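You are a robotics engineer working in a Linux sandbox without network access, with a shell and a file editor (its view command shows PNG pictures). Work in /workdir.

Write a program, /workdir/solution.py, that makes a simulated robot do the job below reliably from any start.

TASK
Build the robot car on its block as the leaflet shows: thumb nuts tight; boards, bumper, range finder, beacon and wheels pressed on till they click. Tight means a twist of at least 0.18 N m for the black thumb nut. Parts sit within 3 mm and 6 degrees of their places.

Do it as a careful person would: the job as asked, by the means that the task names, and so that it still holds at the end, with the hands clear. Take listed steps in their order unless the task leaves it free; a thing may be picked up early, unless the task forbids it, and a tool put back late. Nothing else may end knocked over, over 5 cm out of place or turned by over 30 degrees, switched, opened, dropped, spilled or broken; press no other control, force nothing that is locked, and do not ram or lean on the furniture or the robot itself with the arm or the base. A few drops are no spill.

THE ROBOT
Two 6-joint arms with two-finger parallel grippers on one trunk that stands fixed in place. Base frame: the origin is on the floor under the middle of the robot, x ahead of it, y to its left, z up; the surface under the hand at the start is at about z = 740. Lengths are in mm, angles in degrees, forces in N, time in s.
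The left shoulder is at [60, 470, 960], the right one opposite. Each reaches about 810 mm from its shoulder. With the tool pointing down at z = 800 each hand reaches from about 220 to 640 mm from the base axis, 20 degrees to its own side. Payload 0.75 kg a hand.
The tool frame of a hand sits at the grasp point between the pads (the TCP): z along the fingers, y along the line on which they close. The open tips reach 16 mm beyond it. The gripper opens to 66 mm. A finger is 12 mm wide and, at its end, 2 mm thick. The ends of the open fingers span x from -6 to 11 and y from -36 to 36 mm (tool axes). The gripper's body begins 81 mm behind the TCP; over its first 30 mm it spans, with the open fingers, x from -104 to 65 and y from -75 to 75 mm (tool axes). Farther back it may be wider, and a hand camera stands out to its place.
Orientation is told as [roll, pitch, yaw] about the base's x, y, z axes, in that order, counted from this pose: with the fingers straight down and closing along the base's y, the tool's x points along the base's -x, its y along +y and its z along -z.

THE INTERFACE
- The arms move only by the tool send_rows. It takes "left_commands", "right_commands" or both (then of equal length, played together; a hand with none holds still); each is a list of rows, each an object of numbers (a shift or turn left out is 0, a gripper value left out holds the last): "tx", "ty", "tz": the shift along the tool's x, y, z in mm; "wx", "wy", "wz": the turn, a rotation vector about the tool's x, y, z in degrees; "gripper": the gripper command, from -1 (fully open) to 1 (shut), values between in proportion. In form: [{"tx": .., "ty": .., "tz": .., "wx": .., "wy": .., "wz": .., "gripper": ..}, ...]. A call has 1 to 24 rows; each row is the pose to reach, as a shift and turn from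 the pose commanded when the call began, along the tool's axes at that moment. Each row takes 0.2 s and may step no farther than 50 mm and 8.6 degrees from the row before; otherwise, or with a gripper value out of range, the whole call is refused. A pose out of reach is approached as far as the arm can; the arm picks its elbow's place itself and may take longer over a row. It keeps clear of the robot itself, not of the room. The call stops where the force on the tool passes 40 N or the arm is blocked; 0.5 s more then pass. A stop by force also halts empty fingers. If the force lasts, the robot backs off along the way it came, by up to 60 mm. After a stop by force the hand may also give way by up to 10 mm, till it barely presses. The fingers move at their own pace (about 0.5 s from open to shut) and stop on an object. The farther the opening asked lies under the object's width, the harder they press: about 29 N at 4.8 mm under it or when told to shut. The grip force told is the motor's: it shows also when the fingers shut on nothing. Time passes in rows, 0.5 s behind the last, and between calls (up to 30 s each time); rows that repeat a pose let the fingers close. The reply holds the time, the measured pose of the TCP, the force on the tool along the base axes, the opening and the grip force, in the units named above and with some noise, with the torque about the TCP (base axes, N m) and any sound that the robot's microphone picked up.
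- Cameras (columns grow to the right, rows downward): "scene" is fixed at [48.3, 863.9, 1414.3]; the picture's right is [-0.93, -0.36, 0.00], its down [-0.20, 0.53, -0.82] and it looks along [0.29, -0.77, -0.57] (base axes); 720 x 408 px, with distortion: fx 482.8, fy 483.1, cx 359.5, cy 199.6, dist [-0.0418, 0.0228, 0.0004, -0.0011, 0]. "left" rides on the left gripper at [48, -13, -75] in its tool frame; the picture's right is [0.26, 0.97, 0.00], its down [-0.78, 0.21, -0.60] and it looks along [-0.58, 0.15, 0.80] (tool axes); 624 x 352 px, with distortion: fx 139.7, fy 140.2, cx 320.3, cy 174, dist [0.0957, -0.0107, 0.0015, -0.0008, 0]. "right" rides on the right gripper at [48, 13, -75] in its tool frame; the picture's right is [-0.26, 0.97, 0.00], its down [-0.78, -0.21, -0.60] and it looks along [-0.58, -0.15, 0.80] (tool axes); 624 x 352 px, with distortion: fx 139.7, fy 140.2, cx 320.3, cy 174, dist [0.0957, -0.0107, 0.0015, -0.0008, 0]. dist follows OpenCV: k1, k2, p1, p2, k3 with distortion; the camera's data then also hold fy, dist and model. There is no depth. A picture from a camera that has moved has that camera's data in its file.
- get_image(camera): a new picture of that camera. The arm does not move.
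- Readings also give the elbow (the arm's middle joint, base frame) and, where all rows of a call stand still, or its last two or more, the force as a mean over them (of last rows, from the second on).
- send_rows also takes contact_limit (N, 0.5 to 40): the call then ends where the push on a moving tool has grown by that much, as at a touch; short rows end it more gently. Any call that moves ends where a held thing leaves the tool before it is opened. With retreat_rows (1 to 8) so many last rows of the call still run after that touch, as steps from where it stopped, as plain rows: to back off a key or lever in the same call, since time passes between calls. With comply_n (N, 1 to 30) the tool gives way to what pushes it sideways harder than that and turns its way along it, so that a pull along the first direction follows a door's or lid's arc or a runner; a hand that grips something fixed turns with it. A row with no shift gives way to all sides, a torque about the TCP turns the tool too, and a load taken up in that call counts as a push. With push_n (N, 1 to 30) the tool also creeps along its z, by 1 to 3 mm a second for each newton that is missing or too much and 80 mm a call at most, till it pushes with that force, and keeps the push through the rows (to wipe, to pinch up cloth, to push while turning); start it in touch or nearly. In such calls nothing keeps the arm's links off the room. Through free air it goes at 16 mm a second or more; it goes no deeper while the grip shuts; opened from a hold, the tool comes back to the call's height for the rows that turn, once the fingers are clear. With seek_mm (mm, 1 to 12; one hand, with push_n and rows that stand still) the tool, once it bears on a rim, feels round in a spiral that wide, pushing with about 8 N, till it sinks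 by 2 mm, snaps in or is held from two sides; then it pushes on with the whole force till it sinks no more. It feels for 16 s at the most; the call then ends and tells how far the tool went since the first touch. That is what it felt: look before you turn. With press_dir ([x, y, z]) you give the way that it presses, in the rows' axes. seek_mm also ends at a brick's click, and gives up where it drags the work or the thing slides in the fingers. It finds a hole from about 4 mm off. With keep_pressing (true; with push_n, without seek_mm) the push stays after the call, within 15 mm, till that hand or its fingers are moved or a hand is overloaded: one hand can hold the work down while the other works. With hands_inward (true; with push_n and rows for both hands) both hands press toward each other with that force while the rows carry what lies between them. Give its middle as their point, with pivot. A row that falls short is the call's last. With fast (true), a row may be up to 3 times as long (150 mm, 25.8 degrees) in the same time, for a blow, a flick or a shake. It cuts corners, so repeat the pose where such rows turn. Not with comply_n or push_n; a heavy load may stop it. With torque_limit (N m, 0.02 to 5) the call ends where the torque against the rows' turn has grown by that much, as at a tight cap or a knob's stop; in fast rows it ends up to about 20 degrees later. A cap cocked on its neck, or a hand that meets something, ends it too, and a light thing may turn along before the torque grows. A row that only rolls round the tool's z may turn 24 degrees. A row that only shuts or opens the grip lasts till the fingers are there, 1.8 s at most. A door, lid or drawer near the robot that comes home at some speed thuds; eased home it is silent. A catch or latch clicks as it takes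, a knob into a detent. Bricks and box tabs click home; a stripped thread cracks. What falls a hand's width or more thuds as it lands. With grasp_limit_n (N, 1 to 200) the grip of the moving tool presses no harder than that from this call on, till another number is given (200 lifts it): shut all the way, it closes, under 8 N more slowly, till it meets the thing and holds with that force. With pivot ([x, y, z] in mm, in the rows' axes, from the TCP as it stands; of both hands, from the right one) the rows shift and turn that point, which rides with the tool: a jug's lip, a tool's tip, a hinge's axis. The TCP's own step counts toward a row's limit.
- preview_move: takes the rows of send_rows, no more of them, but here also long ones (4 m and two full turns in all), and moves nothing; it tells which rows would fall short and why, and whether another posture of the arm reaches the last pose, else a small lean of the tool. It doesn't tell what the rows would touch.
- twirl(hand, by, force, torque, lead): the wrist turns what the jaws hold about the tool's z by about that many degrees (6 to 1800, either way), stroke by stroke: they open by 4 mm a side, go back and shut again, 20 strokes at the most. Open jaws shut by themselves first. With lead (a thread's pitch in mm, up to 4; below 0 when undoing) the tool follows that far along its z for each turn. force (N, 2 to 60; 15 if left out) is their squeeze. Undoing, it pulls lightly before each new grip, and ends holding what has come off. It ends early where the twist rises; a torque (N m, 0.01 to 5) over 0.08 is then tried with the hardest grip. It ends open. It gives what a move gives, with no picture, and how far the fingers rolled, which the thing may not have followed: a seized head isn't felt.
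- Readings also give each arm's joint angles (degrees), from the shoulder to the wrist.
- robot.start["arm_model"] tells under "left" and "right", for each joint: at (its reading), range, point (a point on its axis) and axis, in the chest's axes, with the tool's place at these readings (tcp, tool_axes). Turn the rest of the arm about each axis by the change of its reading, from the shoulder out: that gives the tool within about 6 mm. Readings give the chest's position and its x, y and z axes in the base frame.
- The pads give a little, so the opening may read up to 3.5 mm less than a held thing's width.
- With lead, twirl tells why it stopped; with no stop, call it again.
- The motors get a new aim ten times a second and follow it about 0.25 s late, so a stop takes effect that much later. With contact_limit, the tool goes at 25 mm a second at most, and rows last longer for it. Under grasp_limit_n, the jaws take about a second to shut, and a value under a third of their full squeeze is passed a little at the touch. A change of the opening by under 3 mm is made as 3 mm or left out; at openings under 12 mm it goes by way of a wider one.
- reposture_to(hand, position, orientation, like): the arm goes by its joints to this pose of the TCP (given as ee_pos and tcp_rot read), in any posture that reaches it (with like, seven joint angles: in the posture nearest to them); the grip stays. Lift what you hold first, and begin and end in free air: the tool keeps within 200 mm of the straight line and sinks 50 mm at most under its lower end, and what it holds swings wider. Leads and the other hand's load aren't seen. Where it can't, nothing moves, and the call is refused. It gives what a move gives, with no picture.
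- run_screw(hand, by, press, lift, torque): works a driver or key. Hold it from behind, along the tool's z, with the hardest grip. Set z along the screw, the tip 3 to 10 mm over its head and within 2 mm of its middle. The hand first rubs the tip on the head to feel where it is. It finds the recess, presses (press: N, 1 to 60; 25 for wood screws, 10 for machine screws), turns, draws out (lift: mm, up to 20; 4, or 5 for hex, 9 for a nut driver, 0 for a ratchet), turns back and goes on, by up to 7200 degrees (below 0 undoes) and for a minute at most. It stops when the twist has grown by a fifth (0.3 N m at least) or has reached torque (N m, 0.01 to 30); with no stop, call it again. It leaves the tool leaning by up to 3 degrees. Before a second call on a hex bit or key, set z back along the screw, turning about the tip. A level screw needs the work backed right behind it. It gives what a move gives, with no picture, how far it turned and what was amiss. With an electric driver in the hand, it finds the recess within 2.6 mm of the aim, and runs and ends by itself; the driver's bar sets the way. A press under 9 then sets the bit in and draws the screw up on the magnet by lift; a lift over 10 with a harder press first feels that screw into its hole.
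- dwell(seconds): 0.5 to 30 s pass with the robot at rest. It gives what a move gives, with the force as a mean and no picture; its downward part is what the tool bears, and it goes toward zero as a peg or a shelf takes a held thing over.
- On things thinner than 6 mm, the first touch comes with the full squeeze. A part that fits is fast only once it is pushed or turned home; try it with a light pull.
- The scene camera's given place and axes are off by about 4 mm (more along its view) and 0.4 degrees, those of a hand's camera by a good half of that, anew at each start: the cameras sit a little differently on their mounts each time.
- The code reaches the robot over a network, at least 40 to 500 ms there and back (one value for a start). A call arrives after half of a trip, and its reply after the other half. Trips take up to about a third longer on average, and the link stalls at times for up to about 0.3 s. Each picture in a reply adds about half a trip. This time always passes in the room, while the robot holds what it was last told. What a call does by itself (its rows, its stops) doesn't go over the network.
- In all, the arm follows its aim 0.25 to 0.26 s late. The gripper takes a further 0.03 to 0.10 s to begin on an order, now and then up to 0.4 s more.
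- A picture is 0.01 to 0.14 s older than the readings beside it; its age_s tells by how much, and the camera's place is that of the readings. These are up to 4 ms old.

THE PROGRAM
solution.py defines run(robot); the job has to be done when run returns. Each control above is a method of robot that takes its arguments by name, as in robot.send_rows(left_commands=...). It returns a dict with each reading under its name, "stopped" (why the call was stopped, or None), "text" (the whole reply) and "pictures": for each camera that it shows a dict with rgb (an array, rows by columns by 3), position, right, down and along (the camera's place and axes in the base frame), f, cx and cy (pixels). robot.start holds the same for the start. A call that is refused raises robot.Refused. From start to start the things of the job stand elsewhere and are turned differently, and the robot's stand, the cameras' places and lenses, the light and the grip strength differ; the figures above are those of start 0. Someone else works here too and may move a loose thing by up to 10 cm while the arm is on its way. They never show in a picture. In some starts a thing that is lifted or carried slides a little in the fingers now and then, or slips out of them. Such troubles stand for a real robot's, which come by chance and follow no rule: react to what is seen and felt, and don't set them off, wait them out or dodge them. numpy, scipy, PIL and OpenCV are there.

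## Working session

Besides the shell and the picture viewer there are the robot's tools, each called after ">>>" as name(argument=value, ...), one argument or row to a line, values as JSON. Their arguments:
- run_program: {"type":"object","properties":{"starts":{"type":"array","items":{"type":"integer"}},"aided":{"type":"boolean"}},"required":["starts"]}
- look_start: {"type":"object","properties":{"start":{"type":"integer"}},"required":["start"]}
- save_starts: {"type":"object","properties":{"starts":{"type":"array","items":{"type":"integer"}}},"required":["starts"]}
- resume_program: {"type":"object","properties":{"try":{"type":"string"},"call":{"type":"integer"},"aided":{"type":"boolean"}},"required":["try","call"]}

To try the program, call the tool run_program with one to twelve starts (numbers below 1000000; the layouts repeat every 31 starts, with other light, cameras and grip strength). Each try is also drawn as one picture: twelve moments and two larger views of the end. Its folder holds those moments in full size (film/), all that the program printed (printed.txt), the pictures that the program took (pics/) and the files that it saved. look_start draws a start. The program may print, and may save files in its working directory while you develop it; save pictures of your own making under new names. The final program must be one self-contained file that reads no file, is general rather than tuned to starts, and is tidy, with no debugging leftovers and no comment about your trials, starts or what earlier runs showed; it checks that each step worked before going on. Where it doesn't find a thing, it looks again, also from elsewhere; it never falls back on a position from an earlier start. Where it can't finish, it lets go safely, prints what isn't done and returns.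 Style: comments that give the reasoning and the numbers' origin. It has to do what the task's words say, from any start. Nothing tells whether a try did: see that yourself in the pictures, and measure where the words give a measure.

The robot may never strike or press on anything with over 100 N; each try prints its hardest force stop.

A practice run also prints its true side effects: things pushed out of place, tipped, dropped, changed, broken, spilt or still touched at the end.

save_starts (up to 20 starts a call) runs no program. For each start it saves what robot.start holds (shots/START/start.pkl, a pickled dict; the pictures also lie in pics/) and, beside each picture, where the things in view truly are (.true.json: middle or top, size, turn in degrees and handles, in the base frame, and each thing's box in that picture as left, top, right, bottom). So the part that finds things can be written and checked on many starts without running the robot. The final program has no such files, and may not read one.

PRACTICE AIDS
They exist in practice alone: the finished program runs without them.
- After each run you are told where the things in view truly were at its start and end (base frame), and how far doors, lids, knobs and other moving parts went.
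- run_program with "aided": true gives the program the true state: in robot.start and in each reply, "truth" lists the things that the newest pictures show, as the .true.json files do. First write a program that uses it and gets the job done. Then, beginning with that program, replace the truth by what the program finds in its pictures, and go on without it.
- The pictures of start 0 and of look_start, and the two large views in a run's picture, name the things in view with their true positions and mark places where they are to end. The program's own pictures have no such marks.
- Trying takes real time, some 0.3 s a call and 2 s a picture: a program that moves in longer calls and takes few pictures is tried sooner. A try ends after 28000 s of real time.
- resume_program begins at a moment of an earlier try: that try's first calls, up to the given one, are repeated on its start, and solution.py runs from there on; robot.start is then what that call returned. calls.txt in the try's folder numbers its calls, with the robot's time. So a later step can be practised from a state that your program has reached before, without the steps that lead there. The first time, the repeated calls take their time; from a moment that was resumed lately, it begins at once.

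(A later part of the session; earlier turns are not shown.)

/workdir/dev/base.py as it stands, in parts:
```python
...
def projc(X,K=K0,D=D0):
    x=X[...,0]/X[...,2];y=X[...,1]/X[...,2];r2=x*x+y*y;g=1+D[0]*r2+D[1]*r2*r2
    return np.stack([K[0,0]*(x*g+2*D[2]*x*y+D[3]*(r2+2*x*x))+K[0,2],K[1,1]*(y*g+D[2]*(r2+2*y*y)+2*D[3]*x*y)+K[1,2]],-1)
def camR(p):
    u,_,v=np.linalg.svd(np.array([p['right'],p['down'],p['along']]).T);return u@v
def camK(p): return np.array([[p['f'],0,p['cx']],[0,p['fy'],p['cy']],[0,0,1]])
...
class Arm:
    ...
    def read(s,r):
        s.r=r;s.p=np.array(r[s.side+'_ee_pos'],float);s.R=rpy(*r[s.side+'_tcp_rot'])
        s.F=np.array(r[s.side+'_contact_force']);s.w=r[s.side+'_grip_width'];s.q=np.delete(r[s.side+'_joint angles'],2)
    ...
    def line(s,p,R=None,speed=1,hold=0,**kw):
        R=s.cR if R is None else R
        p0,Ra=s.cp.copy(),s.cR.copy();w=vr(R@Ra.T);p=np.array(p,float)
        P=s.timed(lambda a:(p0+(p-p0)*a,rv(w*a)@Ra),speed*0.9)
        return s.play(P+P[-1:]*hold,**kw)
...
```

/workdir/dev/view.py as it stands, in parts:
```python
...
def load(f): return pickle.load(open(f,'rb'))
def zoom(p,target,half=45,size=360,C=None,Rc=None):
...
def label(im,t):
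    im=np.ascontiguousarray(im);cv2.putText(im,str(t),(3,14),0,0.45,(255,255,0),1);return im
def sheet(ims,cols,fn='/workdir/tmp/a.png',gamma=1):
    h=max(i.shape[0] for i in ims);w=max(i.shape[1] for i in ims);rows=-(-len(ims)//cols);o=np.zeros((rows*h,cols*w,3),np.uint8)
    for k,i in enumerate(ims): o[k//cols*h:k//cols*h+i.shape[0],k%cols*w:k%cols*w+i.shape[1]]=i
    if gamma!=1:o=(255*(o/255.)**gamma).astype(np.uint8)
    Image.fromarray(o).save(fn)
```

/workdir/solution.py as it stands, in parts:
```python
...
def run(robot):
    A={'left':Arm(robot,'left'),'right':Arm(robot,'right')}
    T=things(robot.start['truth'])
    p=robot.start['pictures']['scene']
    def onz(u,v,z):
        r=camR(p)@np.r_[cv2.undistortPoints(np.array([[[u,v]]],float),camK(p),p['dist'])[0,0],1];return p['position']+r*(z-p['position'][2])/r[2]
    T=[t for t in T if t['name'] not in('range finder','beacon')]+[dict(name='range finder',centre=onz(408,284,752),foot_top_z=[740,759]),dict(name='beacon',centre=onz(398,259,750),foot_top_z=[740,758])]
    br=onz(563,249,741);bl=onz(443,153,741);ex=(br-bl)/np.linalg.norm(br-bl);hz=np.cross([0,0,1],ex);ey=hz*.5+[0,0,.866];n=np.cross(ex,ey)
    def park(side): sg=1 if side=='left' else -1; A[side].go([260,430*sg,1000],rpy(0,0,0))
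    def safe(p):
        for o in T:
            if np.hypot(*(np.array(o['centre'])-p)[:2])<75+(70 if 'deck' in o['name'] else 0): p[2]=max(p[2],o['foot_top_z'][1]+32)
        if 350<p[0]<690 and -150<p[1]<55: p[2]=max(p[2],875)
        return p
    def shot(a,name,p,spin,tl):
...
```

View /workdir/tmp/a.png

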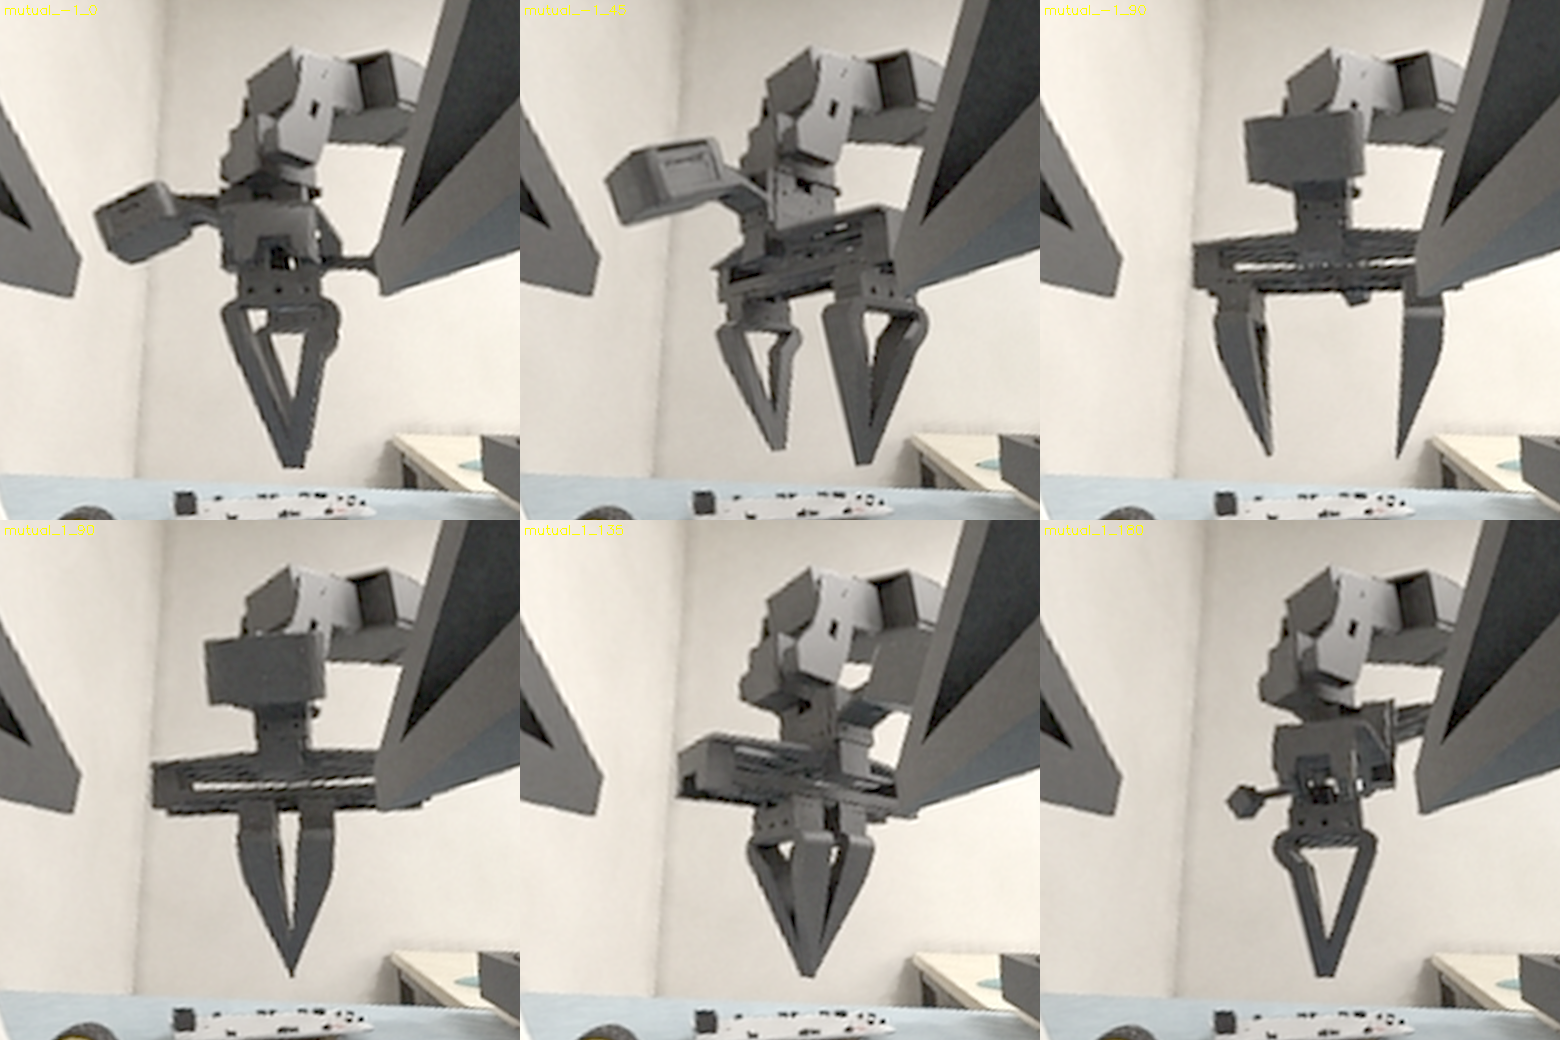

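```bash
cd /workdir; cat > tmp/t.py <<'E'
exec(open('dev/view.py').read())
br=np.array([724.26,-329.21,741]);bl=np.array([687.4,68.38,741]);ex=(br-bl)/np.linalg.norm(br-bl);hz=np.cross([0,0,1],ex);ey=hz*.5+[0,0,.866]
def rect(p,c,w,h,s):
    a,b=np.meshgrid(np.arange(-w/2,w/2,1/s),np.arange(h/2,-h/2,-1/s))
    X=c+a[...,None]*ex+b[...,None]*ey
    uv=projc((X-p['position'])@camR(p)).astype(np.float32)
    return cv2.remap(p['rgb'],uv[...,0],uv[...,1],cv2.INTER_LANCZOS4)
ims=[]
for k,(u,v) in enumerate(((359,46),(359,46),(258,46),(359,129),(359,212))):
    if k==1 or not os.path.exists(f'runs/006_start10/leafz_{k}.pkl'): continue
    p=load(f'runs/006_start10/leafz_{k}.pkl');ims.append(rect(p,bl+ex*(u-20)+ey*(v-2),110,100,7))
sheet(ims,2)
E
python3 tmp/t.py
```

```text
(no output)
```

View /workdir/tmp/a.png

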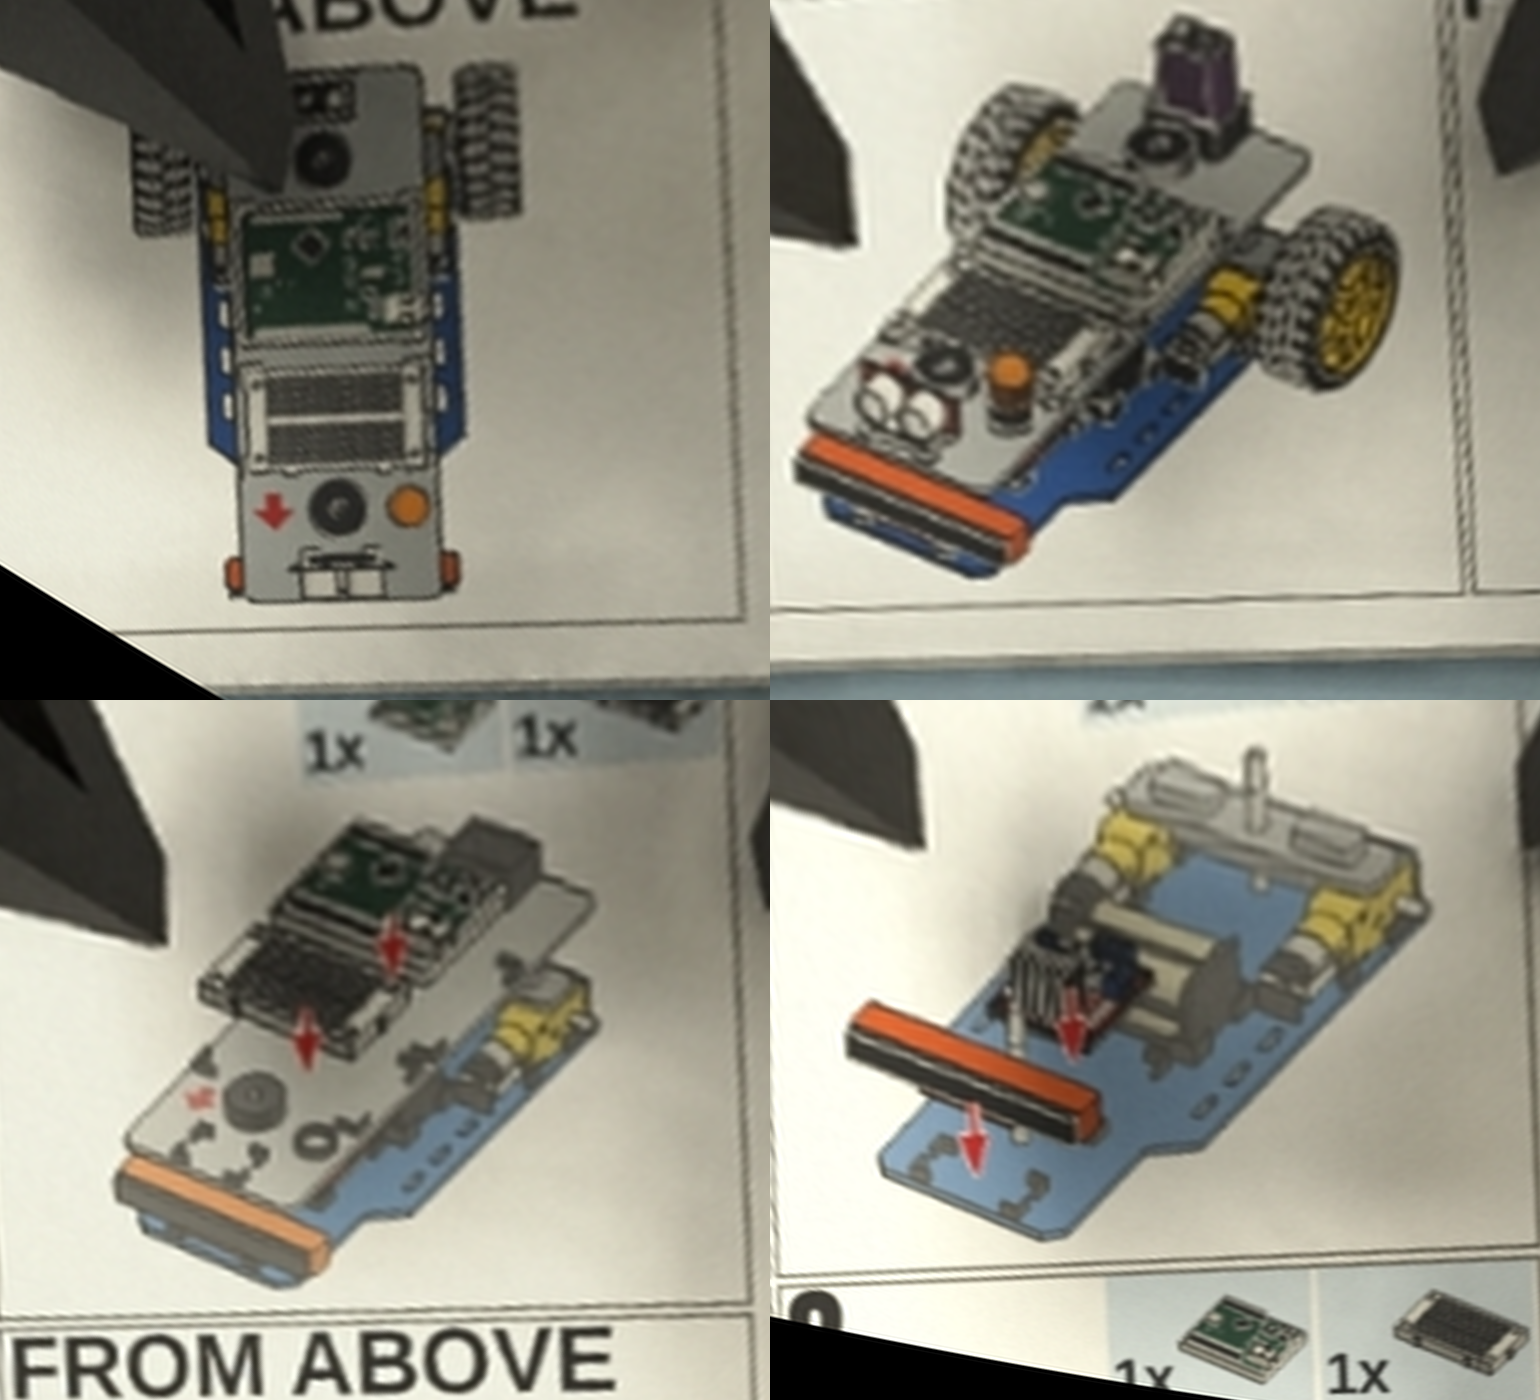

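```bash
cd /workdir
cat >> dev/view.py <<'E'
def ortho(p,x0,x1,y0,y1,z,s=5,C=None,Rc=None,T=None):
    "picture right = +x, up = +y ; T=(R,t) frame"
    C=p['position'] if C is None else C;Rc=camR(p) if Rc is None else Rc
    a,b=np.meshgrid(x0+(np.arange((x1-x0)*s)+.5)/s,y1-(np.arange((y1-y0)*s)+.5)/s)
    X=np.stack([a,b,a*0+z],-1)
    if T is not None: X=X@T[:3,:3].T+T[:3,3]
    X=(X-C)@Rc
    uv=projc(X,camK(p),p['dist']).astype(np.float32);uv[(X[...,2]<1)|(np.hypot(X[...,0],X[...,1])>2.6*X[...,2])]=-10
    return cv2.remap(p['rgb'],uv[...,0],uv[...,1],cv2.INTER_LANCZOS4)
def grid(im,x0,x1,y0,y1,s,step=10):
    im=np.ascontiguousarray(im);o=im.copy()
    for x in range(int(np.ceil(x0/step))*step,int(x1)+1,step):
        u=int((x-x0)*s);cv2.line(o,(u,0),(u,o.shape[0]),(255,255,255),1)
    for y in range(int(np.ceil(y0/step))*step,int(y1)+1,step):
        v=int((y1-y)*s);cv2.line(o,(0,v),(o.shape[1],v),(255,255,255),1)
    im=cv2.addWeighted(im,.75,o,.25,0)
    for x in range(int(np.ceil(x0/step))*step,int(x1)+1,step): cv2.putText(im,str(x),(int((x-x0)*s)-10,im.shape[0]-4),0,0.38,(255,255,0),1)
    for y in range(int(np.ceil(y0/step))*step,int(y1)+1,step): cv2.putText(im,str(y),(1,int((y1-y)*s)+4),0,0.38,(255,255,0),1)
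    return im
E
cat > tmp/t.py <<'E'
exec(open('dev/view.py').read())
ims=[]
for k in (1,3,4,19):
    p=load(f'runs/006_start10/chassis_right_{k}.pkl');print(p['position'],p['tcp'][2]);B=(390,660,-125,25)
    ims.append(label(grid(ortho(p,*B,775,3),*B,3,20),k))
sheet(ims,2,gamma=.7)
E
python3 tmp/t.py
```

```text
[393.1 -35.7 951.1] [48.1 51.  43.8 -0.4 84.8 45.1]
[461.8 -45.3 938.2] [42.4 53.4 41.4 -0.1 70.4 45.1]
[493.7 -49.  945. ] [40.2 53.3 40.9 -0.1 62.  44.9]
[ 586.3 -154.1  910.7] [ 32.2  55.5  42.3  -0.1  45.9 -29.7]
```

View /workdir/tmp/a.png

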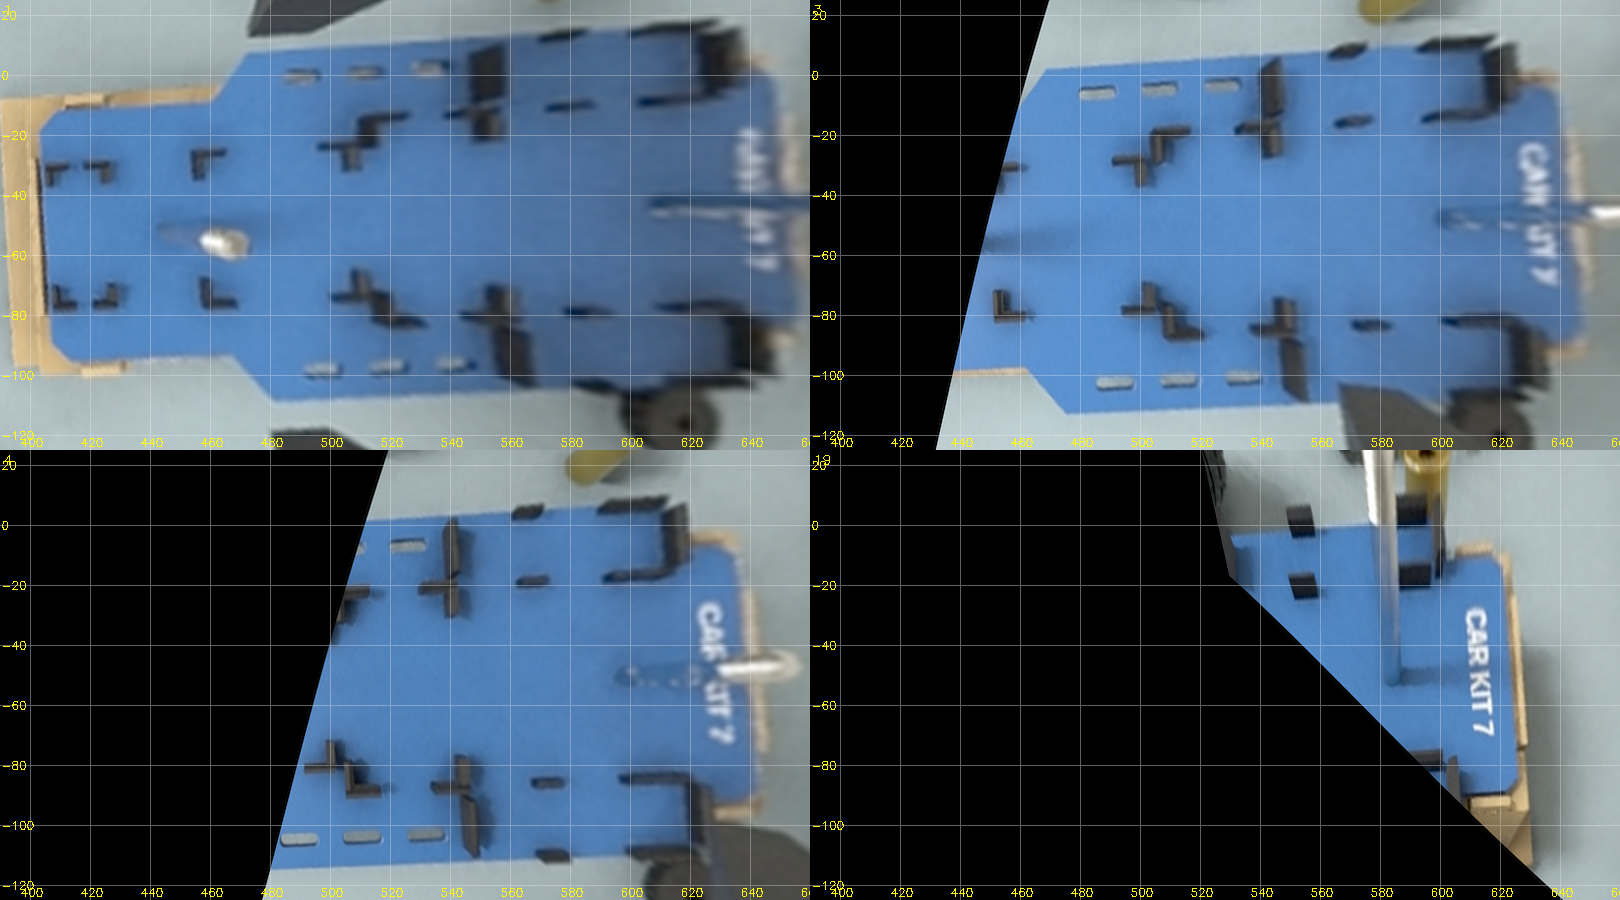

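```bash
mkdir -p /workdir/src; cd /workdir; cat > src/a_geometry.py <<'E'
import itertools

import cv2
import numpy as np
from scipy.optimize import least_squares, linear_sum_assignment
from scipy.spatial import ConvexHull
from scipy.spatial.transform import Rotation

# ----------------------------------------------------------------------------------------------
# Poses: 4 x 4 matrices, mm and degrees.
# ----------------------------------------------------------------------------------------------

X, Y, Z = np.eye(3)


def turn(vector):
    """The rotation matrix of a rotation vector in degrees."""
    return cv2.Rodrigues(np.radians(np.array(vector, float)))[0]


def turn_of(R):
    """The rotation vector of a rotation matrix, in degrees."""
    return Rotation.from_matrix(R[:3, :3]).as_rotvec(degrees=True)


def pose(position=(0, 0, 0), R=np.eye(3)):
    T = np.eye(4)
    T[:3, :3], T[:3, 3] = R, position
    return T


def flat(x, y, z, yaw=0.0):
    """A level pose."""
    return pose((x, y, z), turn(Z * yaw))


def inverse(T):
    return pose(-T[:3, :3].T @ T[:3, 3], T[:3, :3].T)


def apply(T, points):
    return np.asarray(points, float) @ T[:3, :3].T + T[:3, 3]


def step(six):
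    """The pose of a shift and a rotation vector."""
    return pose(six[:3], turn(six[3:]))


def step_of(T):
    return np.r_[T[:3, 3], turn_of(T)]


def shifted(T, shift):
    """T, moved along the axes of the frame that it is given in."""
    return pose(T[:3, 3] + shift, T[:3, :3])


def heading(vector):
    return np.degrees(np.arctan2(vector[1], vector[0]))


def wrap(angle, period=360.0):
    return (angle + period / 2) % period - period / 2


def norm(vector):
    return float(np.linalg.norm(vector))


class Solid:
    """A convex solid of one colour: its corners, and its faces as normal . x <= offset."""

    def __init__(self, corners, colour):
        self.corners = np.array(corners, float)
        planes = np.unique(ConvexHull(self.corners).equations.round(5), axis=0)
        self.normals, self.offsets = planes[:, :3], -planes[:, 3]
        self.colour = np.array(colour, np.float32)


def box(xs, ys, zs, colour):
    return Solid(list(itertools.product(xs, ys, zs)), colour)


def prism(outline, ends, colour, axis=2):
    """An outline (in the two other coordinates) drawn out along an axis."""
    return Solid([np.insert(np.array(p, float), axis, e) for e in ends for p in outline], colour)


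def circle(centre, radius, sides=16):
    a = (np.arange(sides) + 0.5) * 2 * np.pi / sides
    return np.array(centre) + np.c_[np.cos(a), np.sin(a)] * radius * 2 / (1 + np.cos(np.pi / sides))


def rod(centre, radius, ends, colour, axis=2, sides=16):
    return prism(circle(centre, radius, sides), ends, colour, axis)


def turned(profile, colour, axis=2, sides=16):
    """A body of revolution from (radius, height) pairs."""
    return Solid([np.insert(p, axis, h) for r, h in profile for p in circle((0, 0), r, sides)], colour)


def rounded(xs, ys, radius):
    """The outline of a rectangle with round corners."""
    return [(x - sx * radius * (1 - np.cos(a)), y - sy * radius * (1 - np.sin(a)))
            for x, sx in zip(xs, (-1, 1)) for y, sy in zip(ys, (-1, 1))
            for a in np.linspace(0, np.pi / 2, 4)]


class Node:
    """Something with a pose T in its parent's frame, and solids if it can be seen.

    expected and spread (3 shifts, 3 turns, along its own axes) are what is known of T before
    a picture is fitted.
    """

    def __init__(self, name, T, solids=(), parent=None):
        self.name, self.T, self.solids, self.parent = name, T.copy(), list(solids), parent
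        self.expected, self.spread = T.copy(), np.ones(6)

    def world(self):
        return self.T if self.parent is None else self.parent.world() @ self.T

    def chain(self):
        return [self] + ([] if self.parent is None else self.parent.chain())

    def expect(self, spread, T=None):
        if T is not None:
            self.T = T.copy()
        self.expected, self.spread = self.T.copy(), np.array(spread, float)
        return self

    def attach(self, parent):
        """Hang this on another parent (None: the room) without moving it."""
        T = self.world()
        self.T, self.parent = (T if parent is None else inverse(parent.world()) @ T), parent
E
cat > src/c_vision.py <<'E'


# ----------------------------------------------------------------------------------------------
# Seeing: draw the models as the camera should see them, and move them till the edges agree.
# ----------------------------------------------------------------------------------------------

FOCAL, WIDTH, HEIGHT = 160.0, 640, 368      # the undistorted picture; it covers the whole lens
CENTRE = np.array([WIDTH - 1, HEIGHT - 1]) / 2
HALF_PROFILE = 3.0                          # px to each side of an edge: twice the worst blur
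PROFILE_STEP = 0.5


class View:
    """One picture of a hand camera, undistorted and balanced, with the node of its camera."""

    def __init__(self, picture, camera, balance=(1, 1, 1), blur=1.1):
        lens = np.array([[picture["f"], 0, picture["cx"]], [0, picture["fy"], picture["cy"]], [0, 0, 1]])
        ideal = np.array([[FOCAL, 0, CENTRE[0]], [0, FOCAL, CENTRE[1]], [0, 0, 1]])
        u, v = cv2.initUndistortRectifyMap(lens, np.array(picture["dist"], float), None, ideal,
                                           (WIDTH, HEIGHT), cv2.CV_32FC1)
        rgb = np.asarray(picture["rgb"], np.float32)
        self.image = cv2.remap(rgb, u, v, cv2.INTER_CUBIC, borderMode=cv2.BORDER_REPLICATE)
        self.image *= np.float32(balance)
        self.usable = (u > 1) & (v > 1) & (u < rgb.shape[1] - 2) & (v < rgb.shape[0] - 2)
        self.camera, self.blur = camera, blur

    def pixels(self, points):
        p = apply(inverse(self.camera.world()), points)
        return CENTRE + FOCAL * p[..., :2] / np.maximum(p[..., 2:], 1e-3)

    def on_level(self, pixels, z):
        """Where the rays through these pixels meet the level z."""
        T, n = self.camera.world(), (np.asarray(pixels, float) - CENTRE) / FOCAL
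        rays = n @ T[:3, :2].T + T[:3, 2]
        return T[:3, 3] + rays * (z - T[2, 3]) / np.minimum(rays[..., 2:], -1e-3)

    def window(self, nodes, margin):
        """The part of the picture (left, top, right, bottom) that these nodes cover."""
        eye = inverse(self.camera.world())
        spans = [extent(apply(eye @ n.world(), np.vstack([s.corners for s in n.solids]))) for n in nodes]
        spans = np.array([s for s in spans if s is not None]).reshape(-1, 4)
        if not len(spans):
            return 0, 0, 0, 0
        low = np.clip(spans[:, :2].min(0) - margin, 0, (WIDTH, HEIGHT))
        high = np.clip(spans[:, 2:].max(0) + margin, 0, (WIDTH, HEIGHT))
        return (*low.astype(int), *np.ceil(high).astype(int))


def extent(corners):
    """The pixel box of a convex set of points in the camera's frame; None if it is out of view."""
    near = 3.0
    ahead = corners[:, 2] > near
    if not ahead.any():
        return None
    if not ahead.all():
        a, b = corners[ahead][:, None], corners[~ahead][None]
        cut = a + (b - a) * ((near - a[..., 2:]) / (b[..., 2:] - a[..., 2:]))
        corners = np.vstack([corners[ahead], cut.reshape(-1, 3)])
    p = CENTRE + FOCAL * corners[:, :2] / corners[:, 2:]
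    low, high = p.min(0), p.max(0)
    if high[0] < 0 or high[1] < 0 or low[0] > WIDTH or low[1] > HEIGHT:
        return None
    return low[0], low[1], high[0], high[1]


def draw(view, nodes, window=(0, 0, WIDTH, HEIGHT), fine=2):
    """Render nodes: colour, 1 / depth and the number of the solid, at fine x fine per pixel.

    Along a ray, 1 / depth of a plane is linear in the pixel. A convex solid is hit where the last
    face that the ray enters is nearer than the first that it leaves.
    """
    left, top, right, bottom = window
    xs = ((left - 0.5 + (np.arange((right - left) * fine) + 0.5) / fine - CENTRE[0]) / FOCAL).astype(np.float32)
    ys = ((top - 0.5 + (np.arange((bottom - top) * fine) + 0.5) / fine - CENTRE[1]) / FOCAL).astype(np.float32)
    nearness = np.zeros((len(ys), len(xs)), np.float32)
    face = np.zeros(nearness.shape, np.int32)
    colours, solid_of, owners = [np.float32([WALL])], [[-1]], []
    count, eye = 1, inverse(view.camera.world())
    for node in nodes:
        W = node.world()
        M = eye @ W
        for solid in node.solids:
            owners.append((node, solid))
            span = extent(apply(M, solid.corners))
            if span is None:
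                continue
            u0, v0, u1, v1 = (int(min(max((s - o + 0.5) * fine + pad, 0), n)) for s, o, pad, n in
                              zip(span, (left, top) * 2, (-1, -1, 2, 2), (len(xs), len(ys)) * 2))
            normals = solid.normals @ M[:3, :3].T
            offsets = solid.offsets + normals @ M[:3, 3]
            front = offsets < 0
            if u1 <= u0 or v1 <= v0 or not front.any():
                continue
            k = (normals / np.where(np.abs(offsets) < 1e-6, 1e-6, offsets)[:, None]).astype(np.float32)
            across = k[:, :1] * xs[u0:u1]
            down = k[:, 1:2] * ys[v0:v1] + k[:, 2:]
            entering = across[front][:, None, :] + down[front][:, :, None]
            enter = entering.min(0)
            leave = (across[~front][:, None, :] + down[~front][:, :, None]).max(0)
            hit = enter > np.maximum(leave, nearness[v0:v1, u0:u1], out=leave)
            shade = 0.72 + 0.28 * (solid.normals[front] @ W[2, :3])     # the light comes from above
            first = np.full(enter.shape, count, np.int32)
            for i in range(1, len(entering)):
                np.copyto(first, count + i, where=entering[i] == enter)
            np.copyto(nearness[v0:v1, u0:u1], enter, where=hit)
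            np.copyto(face[v0:v1, u0:u1], first, where=hit)
            colours.append(np.float32(shade[:, None] * solid.colour))
            solid_of.append([len(owners) - 1] * len(shade))
            count += len(shade)
    return np.vstack(colours).take(face, 0), nearness, np.concatenate(solid_of).take(face), owners


def soften(colour, fine, blur):
    small = cv2.resize(colour, None, fx=1 / fine, fy=1 / fine, interpolation=cv2.INTER_AREA)
    return cv2.GaussianBlur(small, (0, 0), blur, borderType=cv2.BORDER_REPLICATE)


def profiles(image, pixels, normals, half):
    """The colours on short lines across edges, each averaged over 2 px along its edge."""
    line = np.arange(-half, half + 0.01, PROFILE_STEP)
    at = pixels[:, None] + normals[:, None] * line[:, None]
    along = (normals[:, ::-1] * (1, -1))[:, None]
    return sum(cv2.remap(image, np.float32(at + side * along), None, cv2.INTER_LINEAR,
                         borderMode=cv2.BORDER_REPLICATE) for side in (-0.8, 0, 0.8)) / 3


class Edges:
    """Points on the drawn edges of the wanted nodes, and how well the picture matches each of
    them at every shift across the edge, up to reach pixels."""

    def __init__(self, view, nodes, wanted, reach):
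        self.view, self.count = view, 0
        left, top, right, bottom = window = view.window(wanted, HALF_PROFILE + 3)
        if right - left < 8 or bottom - top < 8:
            return
        colour, nearness, number, owners = draw(view, nodes, window)
        drawn = soften(colour, 2, view.blur)
        rank = np.array([nodes.index(n) for n, _ in owners] + [-1])
        is_wanted = np.array([n in wanted for n, _ in owners] + [False])

        # An edge belongs to the nearer solid; where two touch, to the node that is listed later.
        grey = colour @ np.float32([1.0, 1.3, 0.7])
        found = []
        for dv, du in ((0, 1), (1, 0)):
            v, u = np.nonzero(np.abs(grey[dv:, du:] - grey[:len(grey) - dv, :grey.shape[1] - du]) > 12)
            a, b = number[v, u], number[v + dv, u + du]
            second = nearness[v + dv, u + du] > nearness[v, u] * (1 + 0.02 * np.sign(rank[a] - rank[b]))
            own = np.where(second, b, a)
            near = np.where(second, nearness[v + dv, u + du], nearness[v, u])
            found.append(np.c_[(u + du / 2) / 2 - 0.25, (v + dv / 2) / 2 - 0.25, near, own][is_wanted[own]])
        found = np.vstack(found)

        # Keep the clearest straight piece of edge in each cell of 3 px.
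        gx, gy = (cv2.Sobel(drawn, cv2.CV_32F, *d, scale=1 / 8) for d in ((1, 0), (0, 1)))
        u, v = np.round(found[:, :2]).astype(int).T
        xx, xy, yy = (cv2.blur((p * q) @ np.ones(3, np.float32), (3, 3))[v, u]
                      for p, q in ((gx, gx), (gx, gy), (gy, gy)))
        clear = np.hypot(xx - yy, 2 * xy)
        usable = cv2.erode(view.usable.astype(np.uint8), np.ones((7, 7)))[v + top, u + left] > 0
        keep = np.nonzero(usable & (clear > 0.6 * (xx + yy)) & (clear > 25))[0]
        keep = keep[np.argsort(-clear[keep])]
        keep = keep[np.unique(u[keep] // 3 * 1000 + v[keep] // 3, return_index=True)[1]]
        if not len(keep):
            return
        angle = 0.5 * np.arctan2(2 * xy, xx - yy)[keep]
        self.normals, local = np.c_[np.cos(angle), np.sin(angle)], found[keep, :2]
        self.pixels, self.count = local + (left, top), len(keep)
        self.solids = [owners[int(i)][1] for i in found[keep, 3]]
        self.nodes, self.owner = nodes, rank[found[keep, 3].astype(int)]
        rays = np.c_[(self.pixels - CENTRE) / FOCAL, np.ones(len(keep))]
        depth, T = 1 / found[keep, 2:3], view.camera.world()
        self.points = apply(T, rays * depth)
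        # How many pixels a point's picture moves across its edge per mm, along the room's axes.
        self.slopes = np.c_[self.normals, -(self.normals * rays[:, :2]).sum(1)] * FOCAL / depth @ T[:3, :3].T

        # Correlation ignores light and shade; contrast and hue have to be of the right kind, too.
        model = profiles(drawn, local, self.normals, HALF_PROFILE)
        seen = profiles(view.image, self.pixels, self.normals, HALF_PROFILE + reach)
        seen = np.lib.stride_tricks.sliding_window_view(seen, model.shape[1], 1)
        model_mean, seen_mean = model.mean(1), seen.mean(3)
        model, seen = model - model_mean[:, None], seen - seen_mean[..., None]
        model_size = np.sqrt((model ** 2).sum((1, 2)))[:, None] + 1e-3
        seen_size = np.sqrt(np.einsum("nscl,nscl->ns", seen, seen)) + 1e-3
        self.correlation = np.einsum("nlc,nscl->ns", model, seen) / model_size / seen_size
        tint = np.log((seen_mean + 12).clip(1) / (model_mean[:, None] + 12))
        self.score = (np.clip((self.correlation - 0.5) / 0.5, 0, 1) ** 2
                      * np.exp(-0.5 * (np.log(seen_size / model_size) / 0.9) ** 2
                               - 0.5 * (tint.mean(2) / 0.7) ** 2 - 0.5 * tint.var(2) / 0.2 ** 2))
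        self.shifts = np.arange(-reach, reach + 0.01, PROFILE_STEP)

        # The three best peaks of each point, placed between the samples by a parabola.
        before, mid, after = self.correlation[:, :-2], self.correlation[:, 1:-1], self.correlation[:, 2:]
        height = np.where((mid >= before) & (mid > after), self.score[:, 1:-1], 0)
        place = self.shifts[1:-1] + PROFILE_STEP * 0.5 * (after - before) / np.maximum(2 * mid - before - after, 1e-6)
        best = np.argsort(-height, 1)[:, :3]
        self.peak_shift = np.take_along_axis(place, best, 1).clip(-reach, reach)
        self.peak_score = np.take_along_axis(height, best, 1)

    def jacobian(self, free):
        """Pixels across each edge per mm and degree of the free nodes' own six steps."""
        J = np.zeros((self.count, 6 * len(free)))
        for i, node in enumerate(free):
            moves = np.array([node in n.chain() for n in self.nodes], float)[self.owner]
            moves -= node in self.view.camera.chain()
            W = node.world()
            slopes, arms = self.slopes @ W[:3, :3], apply(inverse(W), self.points)
            J[:, 6 * i:6 * i + 6] = np.c_[slopes, np.cross(arms, slopes) * np.pi / 180] * moves[:, None]
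        return J

    def of(self, node):
        return self.owner == self.nodes.index(node)

    def targets(self, predicted, width):
        """For each point the peak that best suits the predicted shift, and its weight."""
        weights = self.peak_score / (1 + ((self.peak_shift - predicted[:, None]) / width) ** 2) ** 2
        best = weights.argmax(1)[:, None]
        return np.take_along_axis(self.peak_shift, best, 1)[:, 0], np.take_along_axis(weights, best, 1)[:, 0]
E
cat > dev/models0.py <<'E'
BLUE=(42,98,180);BLACK=(48,48,50);WOOD=(190,150,95);TABLE=(140,165,172);WALL=(190,185,175);STEEL=(170,170,172)
def corners(x0,x1,y,lx,ly,h,t=2.0,z=0):
    o=[]
    for x,s in ((x0,-1),(x1,1)):
        for sy in (-1,1):
            o+=[box((x,x+s*t),(sy*(y+t),sy*(y-ly)),(z,z+h),BLACK),box((x+s*t,x-s*lx),(sy*y,sy*(y+t)),(z,z+h),BLACK)]
    return o
PC=dict(x0=-115,x1=115,w0=42,w1=56,s0=-57,s1=-47,s2=96,s3=100,w2=42,ch=8,ch2=6,th=3.01,
 bx0=-111,bx1=-94,by=21,bl=5,bl2=5.01,bh=6,dx0=-63,dx1=-19,dy=22.5,dl=7,dl2=7.01,dh=6,cx0=-12,cx1=20,cy=30,cl=7,cl2=7.01,ch_=6,t=2.01,
 mx0=26,mx1=92,my0=35,my1=55,mh=9,ma0=46,ma1=54,mb0=78,mb1=90,mfy0=35,mfy1=55,mry0=35,mry1=55,mt=2.01,
 sl0=-32,slp=21,sll=6,sly=48,slw=2,fs=-72,rs=78,sr=3,sh=62,sh2=62.01)
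def chassis(P):
    globals().update({'_'+k:v for k,v in P.items()})
    m=lambda o:o+[(x,-y) for x,y in o]
    o=[prism(m([(_x0,_w0-_ch),(_x0+_ch,_w0),(_s1,_w0)]),(-_th,0),BLUE),prism(m([(_s0,_w0),(_s1,_w1),(_s2,_w1),(_s3,_w2)]),(-_th,0),BLUE),
       prism(m([(_s2,_w2),(_x1-_ch2,_w2),(_x1,_w2-_ch2)]),(-_th,0),BLUE)]
    o+=corners(_bx0,_bx1,_by,_bl,_bl2,_bh,_t)+corners(_dx0,_dx1,_dy,_dl,_dl2,_dh,_t)+corners(_cx0,_cx1,_cy,_cl,_cl2,_ch_,_t)
    for s in(-1,1):
        o+=[box((_mx0-_mt,_mx0),(s*_mfy0,s*_mfy1),(0,_mh),BLACK),box((_mx1,_mx1+_mt),(s*_mry0,s*_mry1),(0,_mh),BLACK)]
        o+=[box(xs,(s*a,s*b),(0,_mh),BLACK) for xs in((_ma0,_ma1),(_mb0,_mb1)) for a,b in((_my0-_mt,_my0),(_my1,_my1+_mt))]
    return o
E
cat >> src/c_vision.py <<'E'


def fit(views, nodes, free, wanted, reaches=(6, 3)):
    """Move the free nodes till the edges of the wanted ones lie on those of the pictures.

    Returns the spread that is left for each free node, and for each wanted node the share and
    the number of its edge points that were found where they belong.
    """
    spread = np.concatenate([node.spread for node in free])
    for reach in reaches:
        sets = [e for e in (Edges(view, nodes, wanted, reach) for view in views) if e.count]
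        jacobians = [e.jacobian(free) for e in sets]
        offset = np.concatenate([step_of(inverse(node.expected) @ node.T) for node in free])
        move, H = np.zeros(len(spread)), np.diag(spread ** -2.0)
        for width in np.geomspace(reach * 0.7, max(reach * 0.15, 0.6), 7):
            H, g = np.diag(spread ** -2.0), -offset / spread ** 2
            for edges, J in zip(sets, jacobians):
                shift, weight = edges.targets(J @ move, width)
                weight = weight / EDGE_NOISE ** 2
                H += J.T @ (J * weight[:, None])
                g += J.T @ (weight * shift)
            move = np.linalg.solve(H, g)
        for i, node in enumerate(free):
            node.T = node.T @ step(move[6 * i:6 * i + 6])
    left = np.sqrt(np.diag(np.linalg.inv(H))).reshape(-1, 6)
    agreement = {}
    for node in wanted:
        weights = np.concatenate([e.targets(J @ move, 1.5)[1][e.of(node)] for e, J in zip(sets, jacobians)] + [[]])
        agreement[node] = (weights.mean() if len(weights) else 0.0, len(weights))
    return dict(zip(free, left)), agreement


def snap(view, nodes, wanted, node, steps, reach):
    """Try the node at each of these six-steps from where it is and move it to the best one."""
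    edges = Edges(view, nodes, wanted, reach)
    if not edges.count:
        return 0.0
    some = np.arange(0, edges.count, 1 + edges.count // 400)
    shifts = steps @ edges.jacobian([node])[some].T
    index = np.round((shifts + reach) / PROFILE_STEP).astype(int).clip(-1, len(edges.shifts))
    total = np.pad(edges.score, ((0, 0), (0, 1)))[some, index].mean(1)
    node.T = node.T @ step(steps[total.argmax()])
    return float(total.max())
E
sed -i 's/^PROFILE_STEP = 0.5/PROFILE_STEP = 0.5\nEDGE_NOISE = 1.0                            # px; generous, as neighbouring points err together/' src/c_vision.py
cat > dev/vv.py <<'E'
exec(open('/workdir/dev/view.py').read())
for f in ('src/a_geometry.py','dev/models0.py','src/c_vision.py'): exec(open('/workdir/'+f).read())
FM={s:np.load(f'/workdir/tmp/fmask_{s}.npy') for s in('left','right')}
def mkview(p,mask=True):
    cam=Node('cam',pose(p['position'],camR(p)));v=View(p,cam);v.p=p
    if mask:
        m=FM[p['side']].copy();m[:112]=False
        n,lab=cv2.connectedComponents(m.astype(np.uint8));m=np.isin(lab,[lab[340,20],lab[340,600],lab[340,520]])&m
        mv=View(dict(p,rgb=np.dstack([cv2.dilate(m.astype(np.uint8),np.ones((9,9)))]*3)),cam);v.usable&=mv.image[...,0]<.3
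    return v
def overlay(v,nodes,window=None,s=2,gamma=.75):
    window=window or (0,0,WIDTH,HEIGHT);l,t,r,b=window
    col,near,num,_=draw(v,nodes,window,s)
    im=cv2.resize(v.image[t:b,l:r],None,fx=s,fy=s,interpolation=cv2.INTER_CUBIC).clip(0,255);im=(255*(im/255)**gamma).astype(np.uint8)
    g=col.sum(2);e=np.zeros(g.shape,bool);e[:,1:]|=np.abs(np.diff(g,axis=1))>14;e[1:]|=np.abs(np.diff(g,axis=0))>14
    im[e]=(0.45*im[e]+0.55*np.array([255,40,255])).astype(np.uint8);return im
def table(): return Node('table',np.eye(4),[box((150,1000),(-900,900),(700,740),TABLE)])
def grid6(**k):
    ax=[k.get(n,[0]) for n in('x','y','z','rx','ry','rz')];return np.array(list(itertools.product(*ax)),float)
E
cat > tmp/t.py <<'E'
exec(open('dev/vv.py').read())
ims=[];ch=Node('ch',flat(518,-48,775),chassis(PC));nodes=[table(),ch]
for k in (1,3,7,13):
    v=mkview(load(f'runs/006_start10/chassis_right_{k}.pkl'));t=time.time()
    v.camera.expect([6,6,6,3,3,3]);a=np.arange(-6,6.1,.5)
    s=snap(v,nodes,[ch],v.camera,grid6(rx=a,ry=a,rz=np.arange(-6,6.1,1.5)),20);t1=time.time()
    sp,ag=fit([v],nodes,[v.camera],[ch],(8,5,3));print(k,s,ag[ch],sp[v.camera],step_of(inverse(v.camera.expected)@v.camera.T),t1-t,time.time()-t1)
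    ims.append(overlay(v,nodes,(140,0,500,260),2))
sheet(ims,2)
E
python3 tmp/t.py
```

```text
1 0.28019121289253235 (np.float64(0.3821626205336994), 384) [1.39 1.35 0.48 0.35 0.37 0.29] [ 1.68  1.15  5.97  2.24 -0.91  3.21] 0.08212637901306152 0.04568338394165039
3 0.28364625573158264 (np.float64(0.44072330351789396), 477) [0.96 0.86 0.41 0.27 0.25 0.26] [ 1.72  0.8   6.89  1.78 -1.42  3.53] 0.046822309494018555 0.0501711368560791
7 0.17303551733493805 (np.float64(0.22053827223232822), 511) [1.36 2.2  1.18 0.81 0.37 0.26] [-2.99 -5.18  6.57 -1.03 -1.11  2.74] 0.05298781394958496 0.05745697021484375
13 0.08590175956487656 (np.float64(0.06385832682026528), 452) [2.8  2.57 0.92 0.54 0.61 0.44] [-5.19 -0.26 -1.02 -6.08  2.45 -4.14] 0.04045987129211426 0.044531822204589844
```

View /workdir/tmp/a.png

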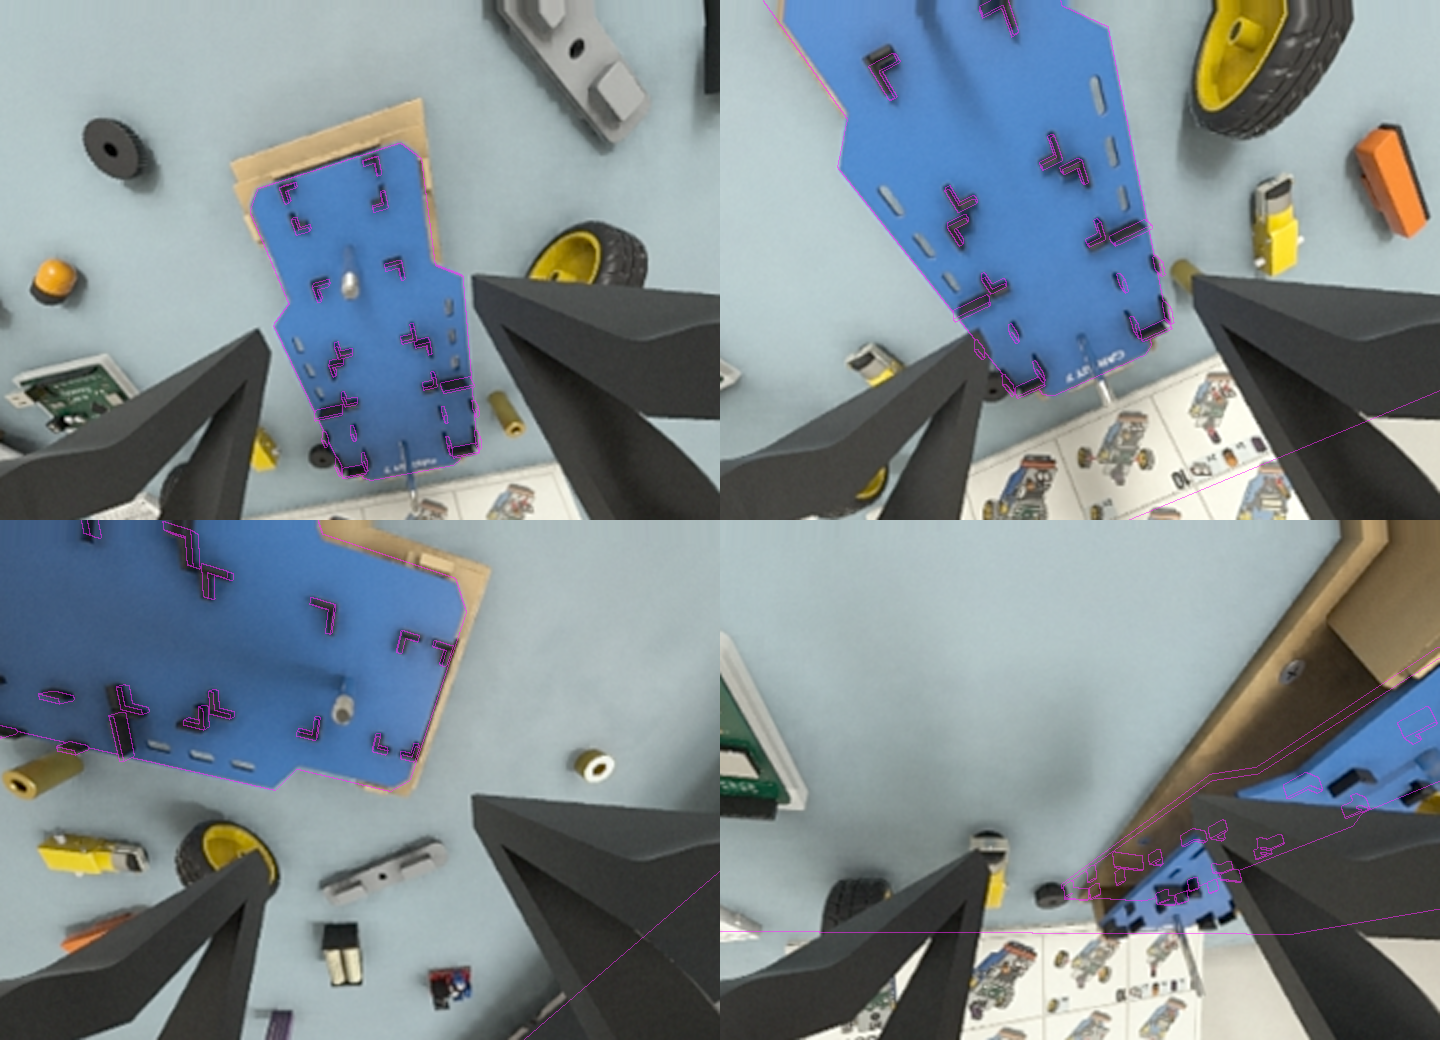

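```bash
cd /workdir
cat > tmp/t.py <<'E'
exec(open('dev/view.py').read())
T=json.load(open('shots/10/pics/000_scene.true.json'))['things']+[dict(name='range finder',centre=[405,-317,749],size=[45]),dict(name='beacon',centre=[419,-248,749],size=[30])]
fs=sorted(glob.glob('runs/006_start10/*.pkl'));ims=[]
for n,ks in (('range finder','01235'),('bumper','01235'),('motor clamp','01345'),('drive motor','01235'),('purple battery','01235')):
    k=0
    for f in fs:
        if n.replace(' ','') in f and k<5 and f[-5] in ks:
            p=load(f);c=min([t for t in T if t['name']==n],key=lambda t:np.linalg.norm(p['position']-t['centre']))
            ims.append(label(zoom(p,c['centre'],max(c['size'])*0.5+14,320),p['name']));k+=1
    ims+=[ims[0]*0]*(5-k)
sheet(ims,5,gamma=0.8)
E
python3 tmp/t.py
```

```text
(no output)
```

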